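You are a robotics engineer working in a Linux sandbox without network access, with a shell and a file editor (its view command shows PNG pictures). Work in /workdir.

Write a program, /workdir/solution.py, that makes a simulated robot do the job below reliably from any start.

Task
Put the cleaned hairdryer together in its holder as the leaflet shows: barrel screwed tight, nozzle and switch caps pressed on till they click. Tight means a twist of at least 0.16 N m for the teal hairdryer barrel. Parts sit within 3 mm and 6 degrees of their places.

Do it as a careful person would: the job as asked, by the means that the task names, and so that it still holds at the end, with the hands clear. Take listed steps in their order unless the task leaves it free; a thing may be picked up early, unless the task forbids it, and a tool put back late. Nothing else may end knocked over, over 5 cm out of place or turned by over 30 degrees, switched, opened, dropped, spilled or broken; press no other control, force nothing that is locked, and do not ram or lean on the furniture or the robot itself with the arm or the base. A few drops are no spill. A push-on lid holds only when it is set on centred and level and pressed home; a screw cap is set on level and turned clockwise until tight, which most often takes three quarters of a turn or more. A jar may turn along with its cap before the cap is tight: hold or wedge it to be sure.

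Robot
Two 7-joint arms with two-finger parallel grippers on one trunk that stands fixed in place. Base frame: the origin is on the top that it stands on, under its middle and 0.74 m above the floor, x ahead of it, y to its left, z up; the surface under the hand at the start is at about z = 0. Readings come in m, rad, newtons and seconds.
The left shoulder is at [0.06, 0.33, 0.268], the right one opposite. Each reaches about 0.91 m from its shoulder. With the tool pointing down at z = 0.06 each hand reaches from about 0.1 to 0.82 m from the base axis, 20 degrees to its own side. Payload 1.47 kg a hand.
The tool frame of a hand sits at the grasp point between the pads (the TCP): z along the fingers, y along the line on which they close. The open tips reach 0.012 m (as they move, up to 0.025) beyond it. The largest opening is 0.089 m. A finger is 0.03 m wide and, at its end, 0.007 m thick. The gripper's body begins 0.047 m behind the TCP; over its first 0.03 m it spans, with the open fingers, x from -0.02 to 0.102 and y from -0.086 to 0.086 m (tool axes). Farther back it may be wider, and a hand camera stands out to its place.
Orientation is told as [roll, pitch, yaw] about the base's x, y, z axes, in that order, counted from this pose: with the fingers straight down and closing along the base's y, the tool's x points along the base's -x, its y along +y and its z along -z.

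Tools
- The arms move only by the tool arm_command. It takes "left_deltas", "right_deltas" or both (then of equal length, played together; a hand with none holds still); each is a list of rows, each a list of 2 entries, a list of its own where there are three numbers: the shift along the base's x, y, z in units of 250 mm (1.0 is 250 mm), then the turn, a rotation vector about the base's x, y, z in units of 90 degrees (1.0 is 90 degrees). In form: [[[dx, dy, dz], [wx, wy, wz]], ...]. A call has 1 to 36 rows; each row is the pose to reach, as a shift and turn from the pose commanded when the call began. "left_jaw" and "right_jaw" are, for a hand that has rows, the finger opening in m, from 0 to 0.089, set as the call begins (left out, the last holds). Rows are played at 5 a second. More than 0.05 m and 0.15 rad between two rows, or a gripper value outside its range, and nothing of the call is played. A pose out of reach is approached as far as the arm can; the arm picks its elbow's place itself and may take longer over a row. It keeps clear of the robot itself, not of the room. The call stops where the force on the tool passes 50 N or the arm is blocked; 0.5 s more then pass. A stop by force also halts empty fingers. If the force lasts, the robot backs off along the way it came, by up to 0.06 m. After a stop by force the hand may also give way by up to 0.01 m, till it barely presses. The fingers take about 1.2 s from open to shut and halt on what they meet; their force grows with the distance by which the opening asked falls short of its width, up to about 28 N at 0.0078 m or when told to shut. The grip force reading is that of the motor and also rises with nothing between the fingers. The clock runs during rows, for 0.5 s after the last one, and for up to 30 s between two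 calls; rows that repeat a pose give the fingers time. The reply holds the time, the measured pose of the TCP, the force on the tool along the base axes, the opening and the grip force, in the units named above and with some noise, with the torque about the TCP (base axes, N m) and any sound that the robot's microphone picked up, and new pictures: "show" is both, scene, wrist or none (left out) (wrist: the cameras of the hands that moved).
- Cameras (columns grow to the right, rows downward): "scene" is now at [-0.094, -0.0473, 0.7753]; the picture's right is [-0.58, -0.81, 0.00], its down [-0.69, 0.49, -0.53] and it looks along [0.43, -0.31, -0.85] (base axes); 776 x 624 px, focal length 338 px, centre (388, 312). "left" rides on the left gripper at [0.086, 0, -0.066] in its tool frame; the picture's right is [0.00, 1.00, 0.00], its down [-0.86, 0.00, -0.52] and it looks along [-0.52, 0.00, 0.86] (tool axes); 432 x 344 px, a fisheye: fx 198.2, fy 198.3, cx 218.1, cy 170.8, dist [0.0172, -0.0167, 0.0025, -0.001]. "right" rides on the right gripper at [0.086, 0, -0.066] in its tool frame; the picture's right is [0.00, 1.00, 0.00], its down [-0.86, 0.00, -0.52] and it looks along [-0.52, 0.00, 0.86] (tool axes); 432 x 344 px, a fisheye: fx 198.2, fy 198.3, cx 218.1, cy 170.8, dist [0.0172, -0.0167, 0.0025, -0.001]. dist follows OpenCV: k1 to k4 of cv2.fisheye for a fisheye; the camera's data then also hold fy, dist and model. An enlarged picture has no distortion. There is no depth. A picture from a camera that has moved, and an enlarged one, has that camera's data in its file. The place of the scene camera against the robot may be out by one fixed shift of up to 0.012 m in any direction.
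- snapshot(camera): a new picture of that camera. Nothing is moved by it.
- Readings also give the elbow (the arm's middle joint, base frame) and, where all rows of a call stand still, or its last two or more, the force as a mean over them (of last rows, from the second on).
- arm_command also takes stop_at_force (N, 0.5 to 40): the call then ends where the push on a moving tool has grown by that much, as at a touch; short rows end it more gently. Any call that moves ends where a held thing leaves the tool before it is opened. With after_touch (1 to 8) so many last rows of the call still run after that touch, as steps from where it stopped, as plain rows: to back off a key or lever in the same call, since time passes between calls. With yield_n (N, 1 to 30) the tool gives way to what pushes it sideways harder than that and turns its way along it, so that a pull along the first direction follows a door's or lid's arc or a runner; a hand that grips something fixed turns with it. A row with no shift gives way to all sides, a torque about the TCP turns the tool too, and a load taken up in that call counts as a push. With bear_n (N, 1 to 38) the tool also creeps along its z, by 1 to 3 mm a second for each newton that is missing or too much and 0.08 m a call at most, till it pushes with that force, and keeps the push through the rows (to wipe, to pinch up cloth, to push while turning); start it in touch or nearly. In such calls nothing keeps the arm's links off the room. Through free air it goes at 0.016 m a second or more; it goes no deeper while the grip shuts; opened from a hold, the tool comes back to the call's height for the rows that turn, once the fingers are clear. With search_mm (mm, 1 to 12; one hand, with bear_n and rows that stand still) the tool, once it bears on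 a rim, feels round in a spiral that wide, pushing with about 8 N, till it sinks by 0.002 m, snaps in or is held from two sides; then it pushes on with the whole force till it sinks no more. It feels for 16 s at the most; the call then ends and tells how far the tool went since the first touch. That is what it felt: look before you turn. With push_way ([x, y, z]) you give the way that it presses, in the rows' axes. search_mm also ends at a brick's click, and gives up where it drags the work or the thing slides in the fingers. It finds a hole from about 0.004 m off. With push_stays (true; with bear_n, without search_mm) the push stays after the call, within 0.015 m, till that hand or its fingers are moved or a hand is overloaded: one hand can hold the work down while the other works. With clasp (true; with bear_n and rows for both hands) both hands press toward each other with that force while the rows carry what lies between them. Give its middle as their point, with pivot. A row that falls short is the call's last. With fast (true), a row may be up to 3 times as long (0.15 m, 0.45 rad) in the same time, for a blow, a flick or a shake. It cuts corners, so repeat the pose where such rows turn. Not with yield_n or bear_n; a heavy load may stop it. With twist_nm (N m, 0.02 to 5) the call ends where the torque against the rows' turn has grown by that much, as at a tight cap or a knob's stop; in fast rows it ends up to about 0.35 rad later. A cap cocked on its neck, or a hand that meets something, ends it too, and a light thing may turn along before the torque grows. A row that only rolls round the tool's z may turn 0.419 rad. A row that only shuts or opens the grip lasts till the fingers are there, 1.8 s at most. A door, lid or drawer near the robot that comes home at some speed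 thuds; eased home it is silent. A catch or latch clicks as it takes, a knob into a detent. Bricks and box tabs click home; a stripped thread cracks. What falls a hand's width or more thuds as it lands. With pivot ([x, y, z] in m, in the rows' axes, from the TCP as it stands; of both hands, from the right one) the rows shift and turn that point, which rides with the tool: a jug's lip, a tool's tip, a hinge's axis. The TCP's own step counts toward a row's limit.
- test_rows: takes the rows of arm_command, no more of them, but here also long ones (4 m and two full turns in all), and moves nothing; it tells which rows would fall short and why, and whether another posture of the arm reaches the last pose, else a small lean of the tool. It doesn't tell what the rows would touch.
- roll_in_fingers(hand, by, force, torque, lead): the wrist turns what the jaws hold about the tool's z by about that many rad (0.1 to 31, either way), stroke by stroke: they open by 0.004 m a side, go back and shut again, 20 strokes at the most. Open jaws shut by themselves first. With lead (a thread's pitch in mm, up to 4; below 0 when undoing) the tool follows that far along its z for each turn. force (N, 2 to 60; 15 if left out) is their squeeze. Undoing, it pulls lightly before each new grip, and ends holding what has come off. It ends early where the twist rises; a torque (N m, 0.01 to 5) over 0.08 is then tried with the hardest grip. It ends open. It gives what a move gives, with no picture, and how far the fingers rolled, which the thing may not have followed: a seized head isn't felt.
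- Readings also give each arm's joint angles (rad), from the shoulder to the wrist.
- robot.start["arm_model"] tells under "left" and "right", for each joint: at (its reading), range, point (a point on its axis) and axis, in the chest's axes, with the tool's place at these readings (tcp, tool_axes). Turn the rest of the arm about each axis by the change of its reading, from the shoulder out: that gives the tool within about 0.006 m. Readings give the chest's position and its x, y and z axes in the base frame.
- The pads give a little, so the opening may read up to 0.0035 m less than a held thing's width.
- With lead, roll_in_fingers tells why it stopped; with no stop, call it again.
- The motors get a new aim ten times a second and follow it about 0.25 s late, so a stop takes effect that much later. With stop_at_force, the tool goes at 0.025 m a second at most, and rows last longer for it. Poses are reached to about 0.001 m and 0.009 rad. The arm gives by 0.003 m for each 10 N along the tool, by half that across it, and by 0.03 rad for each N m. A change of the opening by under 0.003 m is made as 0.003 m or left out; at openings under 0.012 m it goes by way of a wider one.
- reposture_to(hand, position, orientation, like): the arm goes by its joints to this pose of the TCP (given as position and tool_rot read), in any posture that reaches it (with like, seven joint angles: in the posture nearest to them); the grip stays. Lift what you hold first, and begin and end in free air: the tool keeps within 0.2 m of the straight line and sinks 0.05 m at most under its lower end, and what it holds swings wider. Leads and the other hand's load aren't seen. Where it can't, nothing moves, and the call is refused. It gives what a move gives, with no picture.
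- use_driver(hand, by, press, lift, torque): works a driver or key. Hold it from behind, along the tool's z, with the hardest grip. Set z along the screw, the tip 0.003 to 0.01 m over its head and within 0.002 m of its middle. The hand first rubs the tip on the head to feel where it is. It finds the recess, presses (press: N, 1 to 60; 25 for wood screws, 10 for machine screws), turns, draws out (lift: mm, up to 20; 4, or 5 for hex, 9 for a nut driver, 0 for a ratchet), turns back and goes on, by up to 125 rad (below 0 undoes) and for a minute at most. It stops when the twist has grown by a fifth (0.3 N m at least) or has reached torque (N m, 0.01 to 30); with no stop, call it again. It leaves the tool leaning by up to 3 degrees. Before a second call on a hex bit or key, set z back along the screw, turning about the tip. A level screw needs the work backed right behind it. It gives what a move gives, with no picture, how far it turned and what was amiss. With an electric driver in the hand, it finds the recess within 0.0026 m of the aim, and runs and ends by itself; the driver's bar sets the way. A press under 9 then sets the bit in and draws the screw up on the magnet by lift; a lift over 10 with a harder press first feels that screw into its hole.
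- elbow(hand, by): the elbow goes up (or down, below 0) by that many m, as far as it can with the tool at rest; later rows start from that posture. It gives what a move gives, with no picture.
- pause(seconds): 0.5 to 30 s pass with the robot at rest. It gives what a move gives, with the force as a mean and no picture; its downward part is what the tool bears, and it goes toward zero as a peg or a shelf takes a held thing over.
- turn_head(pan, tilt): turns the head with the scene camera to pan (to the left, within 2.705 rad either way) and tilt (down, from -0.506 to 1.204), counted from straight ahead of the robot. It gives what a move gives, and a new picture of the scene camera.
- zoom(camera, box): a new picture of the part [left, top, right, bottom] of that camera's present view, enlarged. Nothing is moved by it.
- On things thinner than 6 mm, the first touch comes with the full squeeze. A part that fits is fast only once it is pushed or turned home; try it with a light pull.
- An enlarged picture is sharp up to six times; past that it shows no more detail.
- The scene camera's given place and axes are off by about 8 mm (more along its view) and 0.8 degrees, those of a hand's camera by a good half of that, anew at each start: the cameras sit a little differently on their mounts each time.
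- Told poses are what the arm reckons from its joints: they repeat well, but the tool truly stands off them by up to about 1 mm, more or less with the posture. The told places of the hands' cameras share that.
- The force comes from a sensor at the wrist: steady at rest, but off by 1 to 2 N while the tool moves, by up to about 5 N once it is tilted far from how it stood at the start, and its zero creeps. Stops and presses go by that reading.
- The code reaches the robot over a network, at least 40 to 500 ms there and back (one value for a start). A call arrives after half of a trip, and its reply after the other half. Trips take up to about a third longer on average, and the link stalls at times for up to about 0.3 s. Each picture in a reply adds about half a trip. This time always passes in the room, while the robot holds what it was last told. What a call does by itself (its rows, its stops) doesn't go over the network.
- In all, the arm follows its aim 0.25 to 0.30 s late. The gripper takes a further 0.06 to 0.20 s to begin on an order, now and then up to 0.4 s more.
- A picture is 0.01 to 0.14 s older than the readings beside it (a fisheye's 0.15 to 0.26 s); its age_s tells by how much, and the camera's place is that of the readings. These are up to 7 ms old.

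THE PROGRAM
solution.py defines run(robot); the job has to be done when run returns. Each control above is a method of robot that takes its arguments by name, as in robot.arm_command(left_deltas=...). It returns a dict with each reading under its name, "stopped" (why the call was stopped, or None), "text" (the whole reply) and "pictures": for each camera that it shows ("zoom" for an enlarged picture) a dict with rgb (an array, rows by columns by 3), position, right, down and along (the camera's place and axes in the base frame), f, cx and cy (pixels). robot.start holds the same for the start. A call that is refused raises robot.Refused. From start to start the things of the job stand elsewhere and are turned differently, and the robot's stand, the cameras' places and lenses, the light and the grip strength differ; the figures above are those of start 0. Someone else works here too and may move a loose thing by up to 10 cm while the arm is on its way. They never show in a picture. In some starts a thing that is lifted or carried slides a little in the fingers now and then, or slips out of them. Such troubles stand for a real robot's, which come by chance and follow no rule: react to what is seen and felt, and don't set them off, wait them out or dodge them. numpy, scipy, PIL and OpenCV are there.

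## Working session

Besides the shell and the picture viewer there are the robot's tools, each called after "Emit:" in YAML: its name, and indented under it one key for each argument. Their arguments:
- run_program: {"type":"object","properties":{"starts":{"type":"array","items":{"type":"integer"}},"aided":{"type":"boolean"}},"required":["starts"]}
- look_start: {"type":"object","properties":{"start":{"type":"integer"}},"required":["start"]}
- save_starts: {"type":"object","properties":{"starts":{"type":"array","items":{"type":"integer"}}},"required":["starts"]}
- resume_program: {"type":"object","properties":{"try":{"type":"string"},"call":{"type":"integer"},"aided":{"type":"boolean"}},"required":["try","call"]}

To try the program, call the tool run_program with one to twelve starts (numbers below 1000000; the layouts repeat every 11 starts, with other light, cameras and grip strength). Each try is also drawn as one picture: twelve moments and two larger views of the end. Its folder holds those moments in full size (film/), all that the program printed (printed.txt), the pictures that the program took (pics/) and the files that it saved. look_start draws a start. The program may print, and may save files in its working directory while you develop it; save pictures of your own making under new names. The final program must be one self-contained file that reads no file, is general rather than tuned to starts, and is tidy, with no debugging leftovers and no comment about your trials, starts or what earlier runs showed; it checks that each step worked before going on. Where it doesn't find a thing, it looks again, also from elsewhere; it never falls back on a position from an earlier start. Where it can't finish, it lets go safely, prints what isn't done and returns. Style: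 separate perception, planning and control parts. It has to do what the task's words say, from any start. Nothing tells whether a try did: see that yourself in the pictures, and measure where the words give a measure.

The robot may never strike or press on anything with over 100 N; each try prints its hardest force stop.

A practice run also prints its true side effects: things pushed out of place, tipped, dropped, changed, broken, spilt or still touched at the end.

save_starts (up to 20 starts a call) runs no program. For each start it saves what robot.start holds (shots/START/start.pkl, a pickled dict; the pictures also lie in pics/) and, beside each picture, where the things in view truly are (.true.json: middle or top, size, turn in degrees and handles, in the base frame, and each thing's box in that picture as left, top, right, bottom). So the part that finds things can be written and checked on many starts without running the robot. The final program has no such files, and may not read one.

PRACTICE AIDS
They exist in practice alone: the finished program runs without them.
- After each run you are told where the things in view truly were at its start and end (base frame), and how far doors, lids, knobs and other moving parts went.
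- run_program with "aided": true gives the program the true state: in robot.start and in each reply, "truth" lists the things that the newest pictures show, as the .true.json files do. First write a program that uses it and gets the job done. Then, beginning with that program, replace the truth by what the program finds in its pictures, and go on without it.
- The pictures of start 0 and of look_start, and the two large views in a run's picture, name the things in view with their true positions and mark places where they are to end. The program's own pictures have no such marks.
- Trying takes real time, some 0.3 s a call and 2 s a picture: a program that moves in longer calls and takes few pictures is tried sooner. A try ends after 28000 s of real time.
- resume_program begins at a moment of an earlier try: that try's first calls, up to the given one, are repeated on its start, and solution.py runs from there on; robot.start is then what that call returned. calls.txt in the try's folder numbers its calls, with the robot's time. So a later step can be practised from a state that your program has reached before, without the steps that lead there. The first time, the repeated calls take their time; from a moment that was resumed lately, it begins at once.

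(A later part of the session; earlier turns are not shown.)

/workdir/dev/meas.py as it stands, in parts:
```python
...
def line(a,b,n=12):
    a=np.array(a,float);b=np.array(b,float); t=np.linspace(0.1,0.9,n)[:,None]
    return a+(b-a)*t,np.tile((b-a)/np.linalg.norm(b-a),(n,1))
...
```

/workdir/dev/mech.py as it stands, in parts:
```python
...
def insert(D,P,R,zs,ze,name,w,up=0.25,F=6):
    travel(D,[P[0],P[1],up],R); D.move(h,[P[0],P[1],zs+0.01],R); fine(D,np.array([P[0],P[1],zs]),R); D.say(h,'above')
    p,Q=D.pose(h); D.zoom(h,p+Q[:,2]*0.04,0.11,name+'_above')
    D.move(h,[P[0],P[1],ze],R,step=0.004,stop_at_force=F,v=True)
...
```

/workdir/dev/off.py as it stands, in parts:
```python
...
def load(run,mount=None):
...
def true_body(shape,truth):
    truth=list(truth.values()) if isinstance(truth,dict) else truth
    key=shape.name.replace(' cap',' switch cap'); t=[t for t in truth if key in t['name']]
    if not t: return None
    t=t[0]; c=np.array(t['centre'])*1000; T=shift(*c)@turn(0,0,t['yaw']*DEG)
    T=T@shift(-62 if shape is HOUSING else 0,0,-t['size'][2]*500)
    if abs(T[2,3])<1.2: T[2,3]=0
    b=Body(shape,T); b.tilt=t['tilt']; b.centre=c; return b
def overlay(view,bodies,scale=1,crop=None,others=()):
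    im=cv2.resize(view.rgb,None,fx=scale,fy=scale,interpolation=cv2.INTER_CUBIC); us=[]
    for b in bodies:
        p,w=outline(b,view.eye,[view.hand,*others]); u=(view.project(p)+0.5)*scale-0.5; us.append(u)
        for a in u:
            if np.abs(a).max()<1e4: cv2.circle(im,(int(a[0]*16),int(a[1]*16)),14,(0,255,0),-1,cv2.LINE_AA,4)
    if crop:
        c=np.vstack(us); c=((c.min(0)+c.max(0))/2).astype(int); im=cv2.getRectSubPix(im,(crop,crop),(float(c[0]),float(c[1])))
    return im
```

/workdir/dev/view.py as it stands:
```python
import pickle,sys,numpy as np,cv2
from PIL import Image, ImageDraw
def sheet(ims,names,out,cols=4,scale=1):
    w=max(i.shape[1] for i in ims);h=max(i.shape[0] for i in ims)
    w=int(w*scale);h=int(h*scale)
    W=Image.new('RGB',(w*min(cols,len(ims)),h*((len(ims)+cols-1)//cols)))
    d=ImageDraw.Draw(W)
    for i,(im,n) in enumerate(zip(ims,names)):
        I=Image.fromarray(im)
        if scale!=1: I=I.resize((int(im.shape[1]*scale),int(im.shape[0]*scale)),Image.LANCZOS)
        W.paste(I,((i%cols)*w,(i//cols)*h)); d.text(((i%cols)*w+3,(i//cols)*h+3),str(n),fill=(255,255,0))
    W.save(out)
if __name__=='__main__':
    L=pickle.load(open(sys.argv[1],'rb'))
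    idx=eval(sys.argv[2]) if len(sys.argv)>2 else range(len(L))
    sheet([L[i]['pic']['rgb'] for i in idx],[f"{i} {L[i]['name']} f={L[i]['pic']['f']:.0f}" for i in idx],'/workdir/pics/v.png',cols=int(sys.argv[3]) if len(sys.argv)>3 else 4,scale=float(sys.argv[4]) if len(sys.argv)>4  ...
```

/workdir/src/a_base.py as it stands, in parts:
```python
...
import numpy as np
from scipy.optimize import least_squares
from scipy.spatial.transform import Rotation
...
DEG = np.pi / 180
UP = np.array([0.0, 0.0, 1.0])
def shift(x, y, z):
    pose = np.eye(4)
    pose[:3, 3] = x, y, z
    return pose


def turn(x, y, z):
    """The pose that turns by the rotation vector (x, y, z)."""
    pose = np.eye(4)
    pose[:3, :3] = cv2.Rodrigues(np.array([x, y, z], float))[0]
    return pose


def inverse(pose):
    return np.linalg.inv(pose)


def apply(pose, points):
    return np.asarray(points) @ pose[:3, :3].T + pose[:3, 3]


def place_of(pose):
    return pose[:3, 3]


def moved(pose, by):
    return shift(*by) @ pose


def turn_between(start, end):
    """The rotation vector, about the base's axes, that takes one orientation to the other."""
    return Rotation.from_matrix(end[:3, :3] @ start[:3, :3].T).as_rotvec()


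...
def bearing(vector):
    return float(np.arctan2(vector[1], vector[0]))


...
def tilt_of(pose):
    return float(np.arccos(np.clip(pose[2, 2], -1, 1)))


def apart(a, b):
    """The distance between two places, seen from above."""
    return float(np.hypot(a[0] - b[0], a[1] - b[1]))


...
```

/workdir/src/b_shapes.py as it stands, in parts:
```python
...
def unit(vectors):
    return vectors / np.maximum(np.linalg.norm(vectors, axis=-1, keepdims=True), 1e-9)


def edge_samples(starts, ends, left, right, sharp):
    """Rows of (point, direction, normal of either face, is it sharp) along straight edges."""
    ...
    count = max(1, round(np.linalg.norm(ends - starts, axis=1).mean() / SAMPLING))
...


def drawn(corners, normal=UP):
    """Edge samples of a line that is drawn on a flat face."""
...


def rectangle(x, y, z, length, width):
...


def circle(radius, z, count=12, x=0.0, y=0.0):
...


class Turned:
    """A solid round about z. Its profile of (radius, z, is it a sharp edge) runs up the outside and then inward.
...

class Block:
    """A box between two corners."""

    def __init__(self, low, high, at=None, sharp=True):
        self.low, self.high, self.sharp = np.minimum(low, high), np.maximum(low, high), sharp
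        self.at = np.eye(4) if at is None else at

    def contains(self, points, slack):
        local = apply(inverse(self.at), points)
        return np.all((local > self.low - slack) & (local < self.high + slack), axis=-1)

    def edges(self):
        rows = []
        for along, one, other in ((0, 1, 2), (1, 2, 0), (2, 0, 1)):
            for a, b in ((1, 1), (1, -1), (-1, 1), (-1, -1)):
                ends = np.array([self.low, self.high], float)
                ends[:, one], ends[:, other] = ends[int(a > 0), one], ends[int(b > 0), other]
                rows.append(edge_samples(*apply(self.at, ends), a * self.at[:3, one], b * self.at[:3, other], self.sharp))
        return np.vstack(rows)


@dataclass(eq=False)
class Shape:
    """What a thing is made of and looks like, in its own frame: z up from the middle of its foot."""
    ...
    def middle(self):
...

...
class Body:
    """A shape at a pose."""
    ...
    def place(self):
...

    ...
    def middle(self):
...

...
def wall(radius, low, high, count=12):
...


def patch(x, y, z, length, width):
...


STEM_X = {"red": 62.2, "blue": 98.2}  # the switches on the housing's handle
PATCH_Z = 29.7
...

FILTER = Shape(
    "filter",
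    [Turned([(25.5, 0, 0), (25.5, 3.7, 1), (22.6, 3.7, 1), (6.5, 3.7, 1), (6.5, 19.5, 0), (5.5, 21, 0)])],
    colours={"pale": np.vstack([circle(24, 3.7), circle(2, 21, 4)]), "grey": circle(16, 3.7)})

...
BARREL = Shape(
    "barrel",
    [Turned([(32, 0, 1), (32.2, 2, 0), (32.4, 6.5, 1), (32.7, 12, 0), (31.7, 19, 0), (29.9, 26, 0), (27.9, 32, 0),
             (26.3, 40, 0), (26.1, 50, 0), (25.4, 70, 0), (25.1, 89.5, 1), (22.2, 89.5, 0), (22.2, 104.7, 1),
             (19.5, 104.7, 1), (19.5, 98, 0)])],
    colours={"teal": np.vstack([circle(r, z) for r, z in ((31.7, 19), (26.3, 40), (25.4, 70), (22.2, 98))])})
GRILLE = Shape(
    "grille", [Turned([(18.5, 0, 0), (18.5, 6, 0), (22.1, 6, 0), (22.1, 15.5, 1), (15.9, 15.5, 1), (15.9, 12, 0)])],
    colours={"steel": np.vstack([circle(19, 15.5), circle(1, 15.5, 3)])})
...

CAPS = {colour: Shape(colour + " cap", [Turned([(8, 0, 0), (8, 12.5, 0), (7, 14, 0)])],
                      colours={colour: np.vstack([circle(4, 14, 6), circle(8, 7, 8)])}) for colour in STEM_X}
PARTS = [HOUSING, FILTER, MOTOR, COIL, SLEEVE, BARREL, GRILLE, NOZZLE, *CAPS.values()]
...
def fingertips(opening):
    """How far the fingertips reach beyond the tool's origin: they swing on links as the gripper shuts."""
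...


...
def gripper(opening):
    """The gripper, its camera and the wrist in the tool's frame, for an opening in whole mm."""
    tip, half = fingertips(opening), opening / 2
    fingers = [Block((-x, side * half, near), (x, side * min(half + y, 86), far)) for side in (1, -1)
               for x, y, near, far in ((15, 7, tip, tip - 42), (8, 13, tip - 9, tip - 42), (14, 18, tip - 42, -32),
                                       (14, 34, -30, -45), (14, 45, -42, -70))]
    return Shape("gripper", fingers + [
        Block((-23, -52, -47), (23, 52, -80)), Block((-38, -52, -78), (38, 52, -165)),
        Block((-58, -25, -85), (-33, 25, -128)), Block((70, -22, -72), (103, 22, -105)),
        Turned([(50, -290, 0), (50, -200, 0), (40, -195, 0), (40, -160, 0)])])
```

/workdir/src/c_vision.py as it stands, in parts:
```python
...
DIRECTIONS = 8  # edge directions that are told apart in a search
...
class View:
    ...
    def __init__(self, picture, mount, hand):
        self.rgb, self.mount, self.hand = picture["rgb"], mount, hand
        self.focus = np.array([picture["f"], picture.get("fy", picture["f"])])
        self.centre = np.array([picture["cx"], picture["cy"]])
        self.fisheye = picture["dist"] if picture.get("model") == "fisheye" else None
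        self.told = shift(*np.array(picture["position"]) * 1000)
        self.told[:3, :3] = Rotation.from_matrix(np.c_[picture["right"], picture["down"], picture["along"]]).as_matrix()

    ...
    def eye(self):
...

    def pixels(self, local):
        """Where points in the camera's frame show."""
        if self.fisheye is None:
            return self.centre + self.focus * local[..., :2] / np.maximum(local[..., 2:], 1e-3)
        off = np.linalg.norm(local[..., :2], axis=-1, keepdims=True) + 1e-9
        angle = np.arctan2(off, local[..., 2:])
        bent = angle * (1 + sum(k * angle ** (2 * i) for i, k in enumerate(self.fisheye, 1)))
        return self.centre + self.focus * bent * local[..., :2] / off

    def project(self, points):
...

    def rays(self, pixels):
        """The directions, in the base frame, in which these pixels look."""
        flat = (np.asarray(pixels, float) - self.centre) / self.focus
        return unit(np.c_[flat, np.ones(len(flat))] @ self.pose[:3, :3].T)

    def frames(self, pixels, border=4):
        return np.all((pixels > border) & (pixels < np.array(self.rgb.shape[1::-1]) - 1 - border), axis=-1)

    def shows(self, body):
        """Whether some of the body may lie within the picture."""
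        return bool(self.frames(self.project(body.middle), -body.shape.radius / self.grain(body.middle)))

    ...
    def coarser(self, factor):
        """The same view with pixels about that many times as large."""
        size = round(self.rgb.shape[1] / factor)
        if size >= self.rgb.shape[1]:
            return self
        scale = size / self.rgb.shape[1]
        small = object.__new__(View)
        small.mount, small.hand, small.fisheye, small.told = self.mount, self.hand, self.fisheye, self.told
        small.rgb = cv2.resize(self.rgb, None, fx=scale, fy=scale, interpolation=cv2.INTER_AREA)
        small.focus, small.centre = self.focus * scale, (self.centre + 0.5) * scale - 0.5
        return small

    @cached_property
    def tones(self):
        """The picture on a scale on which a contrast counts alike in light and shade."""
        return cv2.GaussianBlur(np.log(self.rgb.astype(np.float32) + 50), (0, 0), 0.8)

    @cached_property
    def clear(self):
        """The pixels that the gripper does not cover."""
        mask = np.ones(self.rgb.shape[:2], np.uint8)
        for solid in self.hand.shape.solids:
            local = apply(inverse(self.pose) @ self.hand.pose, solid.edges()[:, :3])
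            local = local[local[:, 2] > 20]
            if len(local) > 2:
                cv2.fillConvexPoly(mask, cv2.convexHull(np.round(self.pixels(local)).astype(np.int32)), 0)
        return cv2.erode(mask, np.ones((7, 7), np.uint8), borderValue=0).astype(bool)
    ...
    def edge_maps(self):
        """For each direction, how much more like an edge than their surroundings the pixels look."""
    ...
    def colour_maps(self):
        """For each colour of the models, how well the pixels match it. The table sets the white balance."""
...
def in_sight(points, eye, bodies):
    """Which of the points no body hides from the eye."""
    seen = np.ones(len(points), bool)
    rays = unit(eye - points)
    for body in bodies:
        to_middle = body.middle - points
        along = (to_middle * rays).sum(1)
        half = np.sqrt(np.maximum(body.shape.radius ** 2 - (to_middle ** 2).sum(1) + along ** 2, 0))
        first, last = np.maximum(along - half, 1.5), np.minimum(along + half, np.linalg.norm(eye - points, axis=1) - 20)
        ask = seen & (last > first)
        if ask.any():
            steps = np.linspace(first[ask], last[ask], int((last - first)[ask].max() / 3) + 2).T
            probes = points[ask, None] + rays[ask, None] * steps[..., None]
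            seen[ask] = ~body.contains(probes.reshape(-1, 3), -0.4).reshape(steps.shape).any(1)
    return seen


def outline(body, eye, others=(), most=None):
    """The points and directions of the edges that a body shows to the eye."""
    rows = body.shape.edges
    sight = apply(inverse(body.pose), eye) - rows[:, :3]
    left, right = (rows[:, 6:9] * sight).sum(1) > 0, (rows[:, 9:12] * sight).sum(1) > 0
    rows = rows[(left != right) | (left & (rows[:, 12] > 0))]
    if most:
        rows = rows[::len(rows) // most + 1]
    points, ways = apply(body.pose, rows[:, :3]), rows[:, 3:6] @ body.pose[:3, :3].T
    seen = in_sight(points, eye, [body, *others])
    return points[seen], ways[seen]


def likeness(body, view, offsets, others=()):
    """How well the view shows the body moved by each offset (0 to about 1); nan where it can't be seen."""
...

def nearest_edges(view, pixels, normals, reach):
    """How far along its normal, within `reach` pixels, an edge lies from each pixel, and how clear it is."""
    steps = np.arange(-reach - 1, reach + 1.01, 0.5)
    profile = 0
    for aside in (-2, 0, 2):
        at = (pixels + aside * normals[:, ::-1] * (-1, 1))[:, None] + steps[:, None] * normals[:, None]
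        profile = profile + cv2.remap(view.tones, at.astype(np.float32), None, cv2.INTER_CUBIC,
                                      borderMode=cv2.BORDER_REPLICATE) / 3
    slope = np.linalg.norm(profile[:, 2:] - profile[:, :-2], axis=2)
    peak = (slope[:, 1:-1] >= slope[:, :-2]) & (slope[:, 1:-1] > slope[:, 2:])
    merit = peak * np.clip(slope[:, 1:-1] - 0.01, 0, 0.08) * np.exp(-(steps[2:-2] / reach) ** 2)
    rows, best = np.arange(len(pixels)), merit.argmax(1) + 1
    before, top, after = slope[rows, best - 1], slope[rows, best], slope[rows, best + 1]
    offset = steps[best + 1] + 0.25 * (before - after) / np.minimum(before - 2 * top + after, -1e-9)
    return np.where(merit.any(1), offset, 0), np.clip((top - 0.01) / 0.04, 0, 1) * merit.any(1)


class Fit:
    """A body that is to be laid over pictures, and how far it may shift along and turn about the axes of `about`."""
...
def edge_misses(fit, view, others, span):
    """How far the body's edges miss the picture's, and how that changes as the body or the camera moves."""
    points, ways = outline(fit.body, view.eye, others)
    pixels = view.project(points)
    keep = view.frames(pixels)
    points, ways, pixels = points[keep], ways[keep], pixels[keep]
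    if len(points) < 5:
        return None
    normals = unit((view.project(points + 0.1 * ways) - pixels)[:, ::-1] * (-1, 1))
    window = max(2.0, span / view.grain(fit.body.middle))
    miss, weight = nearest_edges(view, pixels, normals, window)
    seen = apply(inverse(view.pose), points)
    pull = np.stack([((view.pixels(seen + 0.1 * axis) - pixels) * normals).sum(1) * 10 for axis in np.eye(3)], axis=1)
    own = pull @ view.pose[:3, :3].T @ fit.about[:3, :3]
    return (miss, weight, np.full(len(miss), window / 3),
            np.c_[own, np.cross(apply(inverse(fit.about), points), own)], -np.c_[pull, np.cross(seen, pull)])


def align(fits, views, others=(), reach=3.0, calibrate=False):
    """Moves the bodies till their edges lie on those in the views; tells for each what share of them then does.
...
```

View /workdir/pics/v.png

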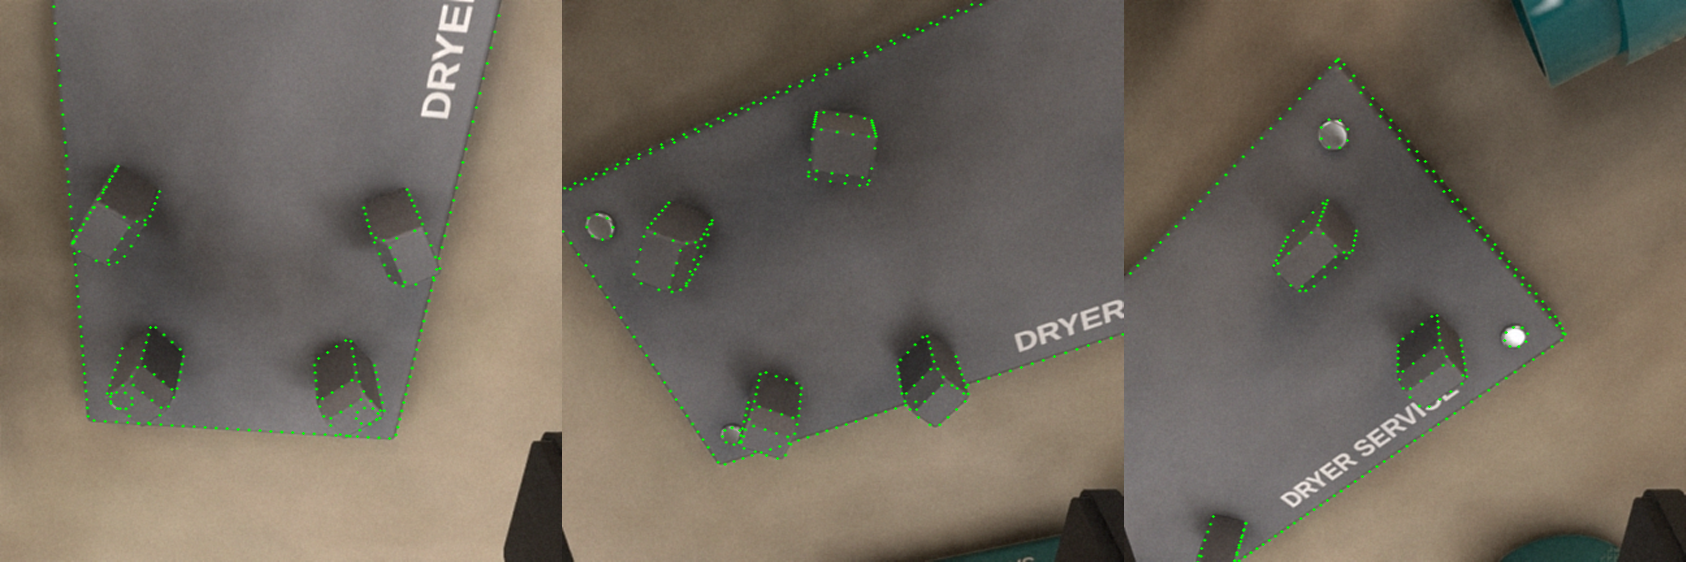

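```bash
cd /workdir
cd src; python3 - <<'EOF'
s=open('b_shapes.py').read()
i=s.index('class Block:'); j=s.index('@dataclass(eq=False)\nclass Shape')
s=s[:i]+'''class Prism:
    """A convex outline of (x, z) corners, listed counter-clockwise and drawn out from -y to y."""

    def __init__(self, corners, y, at=None):
        self.corners, self.y, self.at = np.insert(np.array(corners, float), 1, 0, axis=1), y, np.eye(4) if at is None else at
        self.normals = unit(np.cross((0, 1, 0), np.roll(self.corners, -1, 0) - self.corners))

    def contains(self, points, slack):
        local = apply(inverse(self.at), points)
        beyond = local @ self.normals.T - (self.corners * self.normals).sum(1)
        return np.all(beyond < slack, axis=-1) & (np.abs(local[..., 1]) < self.y + slack)

    def edges(self):
        corners, normals, side = apply(self.at, self.corners), self.normals @ self.at[:3, :3].T, self.at[:3, 1]
        rows = []
        for i, corner in enumerate(corners):
            rows.append(edge_samples(corner - side * self.y, corner + side * self.y, normals[i - 1], normals[i], True))
            rows += [edge_samples(corners[i - 1] + out * self.y, corner + out * self.y, normals[i - 1], out, True)
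                     for out in (side, -side)]
        return np.vstack(rows)


def block(x0, x1, y, z0, z1, at=None):
    return Prism([(x0, z0), (x1, z0), (x1, z1), (x0, z1)], y, at)


'''+s[j:]
i=s.index('STEM_X ='); j=s.index('FILTER = ')
s=s[:i]+'''def post(inner, outer, width, at):
    """A post of the holder, with its lead-in."""
    return Prism([(inner, PLATE_Z), (outer, PLATE_Z), (outer, 35.3), (inner + 3.1, 35.3), (inner, 30.2)], width / 2, at)


STEM_X = {"red": 62.3, "blue": 98.3}  # the switches on the housing's handle
PATCH_Z = 30.0
PLATE_Z = 12.0
ALONG_X = turn(0, np.pi / 2, 0)

HOLDER = Shape(
    "holder",
    [block(-59.6, 159.6, 49.8, 0, 11)] + [post(34.1, 46, 13.6, turn(0, 0, a * DEG)) for a in (60, -60, 135, -135)]
    + [post(17, 28, 15.2, shift(128.2, 0, 0) @ turn(0, 0, a * DEG)) for a in (90, -90)],
    lines=[drawn([*ring, ring[0]]) for x in (-48.4, 148.4) for y in (-38.5, 38.5) for ring in [circle(3.8, 13, 8, x, y)]],
    colours={"grey": np.vstack([patch(x, 0, PLATE_Z, 50, w) for x in (-20, 50, 120) for w in (20, 70)])},
    period=2 * np.pi)

HOUSING = Shape(
    "housing",
    [Turned([(33, 0, 0), (33, 43.5, 1), (29.1, 43.5, 0), (29.1, 53.5, 1), (27.1, 53.5, 1), (27.1, 45, 0)]),
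     Turned([(14, 28, 0), (14, 139, 0), (10.3, 142, 0)], shift(0, 0, 14) @ ALONG_X, squash=((0, 1.12),), power=5.5)],
    lines=[rectangle(x, 0, PATCH_Z, 26.2, 18.4) for x in STEM_X.values()],
    extras=[Turned([(9, 142, 0), (8, 156, 0)], shift(0, 0, 14) @ ALONG_X)]
    + [Turned([(3, PATCH_Z, 0), (3, 38, 0)], shift(x, 0, 0)) for x in STEM_X.values()],
    colours={"teal": np.vstack([wall(33, 10, 38, 8), patch(126, 0, 28, 16, 18)]),
             **{colour: patch(x, 0, PATCH_Z, 20, 13) for colour, x in STEM_X.items()}},
    period=2 * np.pi)

'''+s[j:]
s=s.replace('Turned([(25.5, 0, 0), (25.5, 3.7, 1), (22.6, 3.7, 1), (6.5, 3.7, 1), (6.5, 19.5, 0), (5.5, 21, 0)])','Turned([(25.5, 0, 0), (25.5, 4.4, 1), (22.55, 4.4, 1), (6.5, 4.4, 1), (6.5, 19.4, 0), (5.5, 20.9, 0)])').replace('circle(24, 3.7)','circle(24, 4.4)').replace('circle(16, 3.7)','circle(16, 4.4)')
s=s.replace('[(18.5, 0, 0), (18.5, 6, 0), (22.1, 6, 0), (22.1, 15.5, 1), (15.9, 15.5, 1), (15.9, 12, 0)]','[(17.5, 0, 0), (18.3, 6.2, 0), (22.1, 6.2, 0), (22.1, 15.4, 1), (15.95, 15.4, 1), (15.95, 12, 0)]')
s=s.replace('[(8, 0, 0), (8, 12.5, 0), (7, 14, 0)]','[(8, 0, 0), (8, 12.2, 0), (6.7, 13.8, 0)]')
i=s.index('    tip, half = fingertips')
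s=s[:i]+'''    tip, half = fingertips(opening), opening / 2
    widest = min(half + 45, 86)
    knuckle = [(half, -70), (widest, -70), (widest, -45), (half + 17, tip - 42), (half, tip - 42)]
    fingers = [solid for at in (turn(0, 0, np.pi / 2), turn(0, 0, -np.pi / 2)) for solid in (
        block(half, half + 7, 15, tip - 42, tip, at), block(half, half + 13, 8, tip - 42, tip - 9, at),
        Prism(knuckle, 14, at))]
    return Shape("gripper", fingers + [
        block(-23, 23, 52, -80, -47), block(-38, 38, 52, -165, -78), block(-58, -33, 25, -128, -85),
        block(70, 103, 22, -105, -72), Turned([(50, -290, 0), (50, -200, 0), (40, -195, 0), (40, -160, 0)])])


'''
open('b_shapes.py','w').write(s)
s=open('c_vision.py').read()
s=s.replace('''        flat = (np.asarray(pixels, float) - self.centre) / self.focus
        return''','''        flat = (np.asarray(pixels, float) - self.centre) / self.focus
        if self.fisheye is not None:
            angle = bent = np.linalg.norm(flat, axis=1, keepdims=True) + 1e-9
            for _ in range(4):
                angle = bent / self.bend(angle)
            flat = flat * np.tan(angle) / bent
        return''').replace('''        bent = angle * (1 + sum(k * angle ** (2 * i) for i, k in enumerate(self.fisheye, 1)))
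        return self.centre + self.focus * bent * local[..., :2] / off
''','''        return self.centre + self.focus * angle * self.bend(angle) * local[..., :2] / off
''').replace('''    def pixels(self, local):''','''    def bend(self, angle):
        return 1 + sum(k * angle ** (2 * i) for i, k in enumerate(self.fisheye, 1))

    def pixels(self, local):''')
s+='''def resting(shape, tilt, heading):
    """The pose of a shape that lies on the table with its middle over the origin, tilted toward `heading`."""
    pose = turn(0, 0, heading) @ turn(0, tilt, 0) @ shift(*-shape.middle)
    return moved(pose, UP * -(apply(pose, shape.points)[:, 2].min() if tilt else pose[2, 3]))


def sightings(shape, tilts, views, centre, spread, others=(), most=4):
    """The likeliest poses of the shape on the table within `spread` of `centre`, resting at one of the tilts."""
    grain = float(np.clip(shape.radius / 32, 0.9, 3))
    step, tile = 3 * grain, 14 if shape.radius > 55 else 20
    count = int(np.ceil(2 * spread / step / tile)) * tile
    axis = (np.arange(count) - count / 2) * step
    grid = np.stack(np.meshgrid(centre[0] + axis, centre[1] + axis, 0.0, indexing="ij"), axis=-1)[:, :, 0]
    rests = [resting(shape, tilt, heading) for tilt in tilts for period in [2 * np.pi if tilt else shape.period]
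             for heading in np.arange(0, period + 1e-9, 1.5 * step / shape.radius)]
    total, seen = np.zeros((2, len(rests), count, count), np.float32)
    for view in views:
        view = view.coarser(grain / view.grain(view.ground))
        tinted = np.max([view.colour_maps[colour] for colour in shape.colours], axis=0) > 0.5
        busy = view.edge_maps.max(0) > 0.5
        size = int(min(shape.radius, 25) / grain) * 2 + 1
        likely = cv2.dilate(tinted.astype(np.uint8), np.ones((size // 2, size // 2), np.uint8))
        likely &= cv2.dilate(busy.astype(np.uint8), np.ones((size + 12, size + 12), np.uint8))
        pixels = view.project(grid + UP * shape.middle[2])
        framed = view.frames(pixels)
        column, row = np.moveaxis((pixels * framed[..., None]).astype(int), -1, 0)
        framed &= view.clear[row, column]
        worth = framed & (likely[row, column] > 0)
        scores = np.tile(np.where(framed, 0, np.nan).astype(np.float32), (len(rests), 1, 1))
        for i, j in np.unique(np.argwhere(worth) // tile, axis=0) * tile:
            cells = np.nonzero(worth[i:i + tile, j:j + tile])
            places = grid[i:i + tile, j:j + tile][cells]
            anchor = places.mean(0)
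            for score, rest in zip(scores, rests):
                score[i:i + tile, j:j + tile][cells] = likeness(Body(shape, moved(rest, anchor)), view, places - anchor)
        seen += np.isfinite(scores)
        total += np.isfinite(scores) * maximum_filter(np.nan_to_num(scores), (1, 3, 3))
    merit = total / (seen + 0.5)
    best, which = uniform_filter(merit, (1, 3, 3)).max(0), uniform_filter(merit, (1, 3, 3)).argmax(0)
    found = []
    while len(found) < most and best.max() > 0.15:
        cell = np.unravel_index(best.argmax(), best.shape)
        body = Body(shape, moved(rests[which[cell]], grid[cell]))
        if not any(other.contains(body.points, -2).any() for other in others):
            found.append(body)
        best[np.linalg.norm(grid - grid[cell], axis=-1) < max(12, 0.4 * shape.radius)] = 0
    return found


def on_table(body, slack=8.0):
    """The fit of a body that may slide and turn on the table."""
    turns = body.shape.period or tilt_of(body.pose) > 0.1
    return Fit(body, (slack, slack, 0, 0, 0, 0.15 if turns else 0), shift(*body.middle))


def certainty(body, views, others=()):
    """How well the views agree that the body is there (0 to about 1); nan if none shows its place."""
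    scores = [likeness(body, view.coarser(0.9 / view.grain(body.middle)), np.zeros((1, 3)), others)[0]
              for view in views if view.shows(body)]
    scores = [score for score in scores if np.isfinite(score)]
    return float(np.mean(scores)) if scores else np.nan


'''
s=s.replace('''    def shows(self, body):''','''    @cached_property
    def ground(self):
        """The place on the table in the middle of the picture."""
        ray = self.rays([np.array(self.rgb.shape[1::-1]) / 2])[0]
        return self.eye - ray * self.eye[2] / min(ray[2], -0.3)

    def shows(self, body):''')
s=s.replace('''        size = round(self.rgb.shape[1] / factor)
        if size >= self.rgb.shape[1]:
            return self
        scale = size / self.rgb.shape[1]
        small = object.__new__(View)
        small.mount, small.hand, small.fisheye, small.told = self.mount, self.hand, self.fisheye, self.told
        small.rgb = cv2.resize(self.rgb, None, fx=scale, fy=scale, interpolation=cv2.INTER_AREA)
        small.focus, small.centre = self.focus * scale, (self.centre + 0.5) * scale - 0.5
        return small
''','''        level = int(np.clip(round(2 * np.log2(factor)), 0, 5))
        if level not in self.levels:
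            scale = 2 ** (-level / 2)
            small = self.levels[level] = object.__new__(View)
            small.mount, small.hand, small.fisheye, small.told = self.mount, self.hand, self.fisheye, self.told
            small.rgb = cv2.resize(self.rgb, None, fx=scale, fy=scale, interpolation=cv2.INTER_AREA)
            small.focus, small.centre = self.focus * scale, (self.centre + 0.5) * scale - 0.5
        return self.levels[level]
''').replace('''        self.rgb, self.mount, self.hand = picture["rgb"], mount, hand
''','''        self.rgb, self.mount, self.hand, self.levels = picture["rgb"], mount, hand, {0: self}
''')
open('c_vision.py','w').write(s)
s=open('a_base.py').read()
s=s.replace('from scipy.optimize import least_squares','from scipy.ndimage import maximum_filter, uniform_filter')
open('a_base.py','w').write(s)
EOF
cd ../dev; cat > t4.py <<'EOF'
from off import *
for run in sys.argv[1:]:
    L,V,truth=load(run); Z=[v for v in V.values() if v.fisheye is None]; M=Z[0].mount
    t=time.time(); C=sightings(HOLDER,[0],Z,(260,-330),520); print(run,'holder',[(b.place[:2].round().tolist(),round(bearing(b.pose[:,0])/DEG),round(certainty(b,Z),2)) for b in C],round(time.time()-t,1))
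    H=C[0]; F=Body(HOLDER,H.pose@shift(100,0,0)@turn(0,0,np.pi))
    align([on_table(H)],Z,reach=14); q=align([on_table(H)],Z,reach=8,calibrate=True); F=Body(HOLDER,H.pose@shift(100,0,0)@turn(0,0,np.pi))
    print(q,H.place,bearing(H.pose[:,0])/DEG,certainty(H,Z),certainty(F,Z),place_of(M.error),turn_between(np.eye(4),M.error)*1000)
    known=[H]
    for S in [HOUSING,BARREL]+[p for p in PARTS if p not in (HOUSING,BARREL)]:
        t=time.time(); C=sightings(S,[0,95.6*DEG] if S is BARREL else [0],Z,(260,-330),520,known); tb=true_body(S,truth); t1=time.time()-t; out=[]
        for b in C:
            q=align([on_table(b)],Z,known,reach=max(4,S.radius/8))[0]; out.append('%s%.0f c%.2f q%.2f'%('*' if apart(b.middle,tb.centre)<8 else '',apart(b.middle,tb.centre),certainty(b,Z,known),q))
        print('  %-9s'%S.name,' | '.join(out),'  %.1fs %.1fs'%(t1,time.time()-t-t1))
        if S in (HOUSING,BARREL): known.append(C[0]); align([on_table(b) for b in known],Z,reach=5,calibrate=True)
    print(place_of(M.error),turn_between(np.eye(4),M.error)*1000)
EOF
python3 t4.py 016 017_start27
```

```text
016 holder [([289.0, -442.0], -92, 0.46), ([596.0, 178.0], 83, 0.22), ([606.0, 211.0], -169, 0.16), ([678.0, -633.0], -3, 0.24)] 73.0
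[0.78] [ 285.51 -440.05    0.  ] -89.96155416447723 0.8232379319070112 0.5339782755936983 [-5.45 -6.19  9.41] [-10.89  12.3    2.69]
  housing   *1 c0.63 q0.75   13.1s 1.4s
  barrel    *2 c0.65 q0.86 | 24 c0.12 q0.32 | 25 c0.19 q0.32 | 37 c0.19 q0.33   8.5s 1.1s
  filter    *1 c0.86 q0.93 | *4 c0.70 q0.73 | 11 c0.19 q0.41 | 13 c0.28 q0.42   2.6s 1.3s
  motor     *1 c0.76 q0.88 | 518 c0.28 q0.55 | 607 c0.33 q0.37 | 13 c0.06 q0.36   2.1s 0.8s
  coil      *1 c0.47 q0.86   0.9s 0.2s
  sleeve    *2 c1.02 q0.82 | 357 c0.21 q0.32 | 327 c0.36 q0.20 | 392 c0.18 q0.30   0.9s 0.8s
  grille    149 c0.52 q0.68 | *0 c0.69 q0.93 | 137 c0.43 q0.48 | 153 c0.45 q0.53   2.5s 0.9s
  nozzle    *1 c0.77 q0.87 | 517 c0.19 q0.46 | 19 c0.21 q0.29 | 88 c0.29 q0.53   12.2s 0.7s
  red cap   *0 c0.78 q1.00 | 12 c0.00 q0.22 | 555 c0.22 q0.45 | 556 c0.21 q0.50   0.4s 0.2s
  blue cap  *1 c0.66 q1.00   0.4s 0.1s
[ 1.68 -3.88 12.09] [-1.46 -4.43  1.02]
017_start27 holder [([334.0, -289.0], -92, 0.47), ([346.0, -443.0], 96, 0.13), ([334.0, -235.0], -92, 0.09), ([553.0, -371.0], 96, 0.19)] 56.9
[0.83] [ 334.86 -290.38    0.  ] -89.93673155184942 0.7432734173686959 0.5301167217655609 [ 1.2  -1.91 -3.58] [-9.09  2.74 -5.44]
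  housing   *1 c0.68 q0.76 | 27 c0.22 q0.56   14.9s 2.3s
  barrel    *1 c0.63 q0.77 | 23 c0.14 q0.27 | 24 c0.15 q0.30 | 19 c0.08 q0.27   9.0s 2.2s
  filter    *2 c0.99 q0.99 | 275 c0.32 q0.60 | 11 c0.28 q0.35 | 12 c0.14 q0.32   2.5s 0.8s
  motor     *0 c0.73 q0.83 | 212 c0.27 q0.43 | 213 c0.23 q0.38 | 509 c0.29 q0.51   2.1s 1.3s
  coil      *0 c0.43 q0.80   0.6s 0.3s
  sleeve    *1 c0.94 q0.82 | 473 c0.16 q0.16 | 350 c0.16 q0.33 | 277 c0.24 q0.38   1.4s 1.2s
  grille    275 c0.75 q0.47 | *0 c0.70 q0.88 | 280 c0.48 q0.39 | 269 c0.45 q0.39   2.4s 0.5s
  nozzle    *2 c0.83 q0.75 | 15 c0.22 q0.31 | 809 c0.19 q0.32 | 23 c0.22 q0.19   10.1s 0.5s
  red cap   *1 c0.77 q0.98 | 249 c0.28 q0.54 | *6 c0.24 q0.32 | 283 c0.24 q0.24   0.4s 0.3s
  blue cap  *1 c0.68 q0.93 | 402 c0.22 q0.60 | 408 c0.22 q0.28 | 13 c0.03 q0.24   0.4s 0.3s
[ 0.23 -0.53 -4.27] [-4.57  4.2  -6.54]
```

```bash
cd /workdir/src; python3 - <<'EOF'
s=open('c_vision.py').read()
i=s.index('def outline('); j=s.index('def nearest_edges')
s=s[:i]+'''def outline(body, eye, blockers, most=None):
    """The points and directions of the edges that a body shows to the eye past the blockers."""
    rows = body.shape.edges
    local = apply(inverse(body.pose), eye)
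    left, right = (rows[:, 6:12].reshape(-1, 2, 3) @ local > body.shape.face_offsets).T
    rows = rows[(left != right) | (left & (rows[:, 12] > 0))]
    if most:
        rows = rows[::len(rows) // most + 1]
    points, ways = apply(body.pose, rows[:, :3]), rows[:, 3:6] @ body.pose[:3, :3].T
    seen = in_sight(points, eye, blockers)
    return points[seen], ways[seen]


def likeness(body, view, offsets, blockers=()):
    """How well the view shows the body moved by each offset (0 to about 1); nan where it can't be seen."""
    back = inverse(view.pose)
    shifts = (np.asarray(offsets) @ back[:3, :3].T).astype(np.float32)[:, None]
    height, width = view.clear.shape

    def look_up(points, maps, layers=0):
        pixels = view.pixels(apply(back, points).astype(np.float32) + shifts)
        column, row = (np.clip(pixels[..., i] + 0.5, 0, size - 1).astype(int) for i, size in enumerate((width, height)))
        usable = view.clear[row, column]
        return (maps[layers, row, column] * usable).sum(1), usable.sum(1)

    matches = []
    for colour, spots in body.shape.colours.items():
        spots = apply(body.pose, spots)
        total, used = look_up(spots[in_sight(spots, view.eye, blockers)], view.colour_maps[colour][None])
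        matches.append((total + 0.05) / (used + 0.1))
    colour = np.mean(matches, axis=0)
    if colour.max() < 0.2 and not blockers:
        return np.zeros(len(shifts))
    points, ways = outline(body, view.eye, blockers, most=130)
    if len(points) < 10:
        return np.full(len(shifts), np.nan)
    across = view.project(points + ways) - view.project(points)
    layers = np.round(np.arctan2(across[:, 1], across[:, 0]) * DIRECTIONS / np.pi).astype(int) % DIRECTIONS
    found, count = look_up(points, view.edge_maps, layers)
    score = found / np.maximum(count, 1) * (0.2 + 0.8 * colour) / 0.7
    return np.where(count > 0.7 * len(points), score, np.nan)


'''+s[j:]
s=s.replace("outline(fit.body, view.eye, others)","outline(fit.body, view.eye, [fit.body, *others])").replace("np.zeros((1, 3)), others)[0]","np.zeros((1, 3)), [body, *others])[0]")
s=s.replace("    seen = np.ones(len(points), bool)\n    rays = unit(eye - points)\n    for body in bodies:\n","    seen = np.ones(len(points), bool)\n    for body in bodies:\n        rays = unit(eye - points)\n")
s=s.replace("14 if shape.radius > 55 else 20","20")
s+='''def stereo_points(views):
    """Points on the surfaces around, found by matching the marks in each view with those in the next two."""
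    finder, marks, points = cv2.SIFT_create(contrastThreshold=0.015), [], []
    for view in views:
        keys, looks = finder.detectAndCompute(cv2.cvtColor(view.rgb, cv2.COLOR_RGB2GRAY), view.clear.astype(np.uint8))
        if len(keys) > 10:
            marks.append((view, view.rays([key.pt for key in keys]), np.sqrt(looks / looks.sum(1, keepdims=True))))
    for index, (view, rays, looks) in enumerate(marks):
        for other, other_rays, other_looks in marks[index + 1:index + 3]:
            base = other.eye - view.eye
            unlike = np.sqrt(np.maximum(2 - 2 * looks @ other_looks.T, 0))
            unlike[np.abs(unit(np.cross(base, rays)) @ other_rays.T) > 0.012] = 2
            match, ranked = unlike.argmin(1), np.sort(unlike, axis=1)
            good = (ranked[:, 0] < 0.45) & (ranked[:, 0] < 0.8 * ranked[:, 1])
            good &= unlike.argmin(0)[match] == np.arange(len(match))
            a, b = rays[good], other_rays[match[good]]
            cosine = (a * b).sum(1)
            depth = (a @ base - cosine * (b @ base)) / np.maximum(1 - cosine ** 2, 1e-6)
            points.append((view.eye + a * depth[:, None])[(depth > 100) & (depth < 800) & (cosine < np.cos(0.12))])
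    return np.vstack(points) if points else np.zeros((0, 3))


'''
open('c_vision.py','w').write(s)
s=open('b_shapes.py').read()
s=s.replace('''    @cached_property
    def points(self):''','''    @cached_property
    def face_offsets(self):
        return (self.edges[:, 6:12].reshape(-1, 2, 3) * self.edges[:, None, :3]).sum(2)

    @cached_property
    def points(self):''')
open('b_shapes.py','w').write(s)
s=open('../dev/off.py').read()
s=s.replace("outline(b,view.eye,[view.hand,*others])","outline(b,view.eye,[b,view.hand,*others])")
open('../dev/off.py','w').write(s)
EOF
cd ../dev; cat > t5.py <<'EOF'
from off import *
ims=[]
for run in sys.argv[1:]:
    L,V,truth=load(run); Z=[v for v in V.values() if v.fisheye is None]; W=[v for v in V.values() if v.fisheye is not None]; M=Z[0].mount
    t=time.time(); H=sightings(HOLDER,[0],Z,(260,-330),520)[0]; print(time.time()-t)
    align([on_table(H)],Z,reach=14); q=align([on_table(H)],Z,reach=8,calibrate=True)
    bs=[H]+[true_body(S,truth) for S in PARTS if S is not BARREL]; align([on_table(b) for b in bs],Z,reach=5,calibrate=True); print(place_of(M.error),turn_between(np.eye(4),M.error)*1000)
    pickle.dump((M.error,[b.pose for b in bs]),open(f'cal_{run}.pkl','wb'))
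    t=time.time(); P1=stereo_points(Z[-8:]); P2=stereo_points(W); print(len(P1),len(P2),time.time()-t)
    im=np.zeros((800,450,3),np.uint8); im2=np.zeros((800,450,3),np.uint8)
    for P,c in ((P1,(255,255,0)),(P2,(0,255,255))):
        for p in P:
            if p[2]>15: cv2.circle(im,(int(p[0]/2),int(300-p[1]/2)),1,c,-1)
            cv2.circle(im2,(int(p[0]/2),int(400-p[2]/2)),1,c,-1)
    for x in (400,500,600,700): cv2.line(im,(x//2,0),(x//2,10),(255,0,0)); cv2.line(im2,(x//2,400),(x//2,420),(255,0,0))
    ims.append(np.vstack([im,im2[100:450]]))
sheet(ims,sys.argv[1:],'../pics/v.png',cols=4)
EOF
python3 t5.py 016 017_start26 017_start27 017_start34
```

```text
8.056609869003296
[ 1.12 -4.05 11.78] [-1.3  -3.36  0.74]
155 1109 1.2878832817077637
5.024909019470215
[-1.26  5.39  0.52] [ 0.89  2.78 -4.54]
273 1100 1.268930196762085
5.209553003311157
[ 0.26 -2.58 -4.35] [-8.88  4.14 -6.13]
321 1024 1.385636568069458
6.489436388015747
[ 0.08 -0.83 -4.51] [ 6.98 -1.8  -6.33]
99 620 1.196768045425415
```

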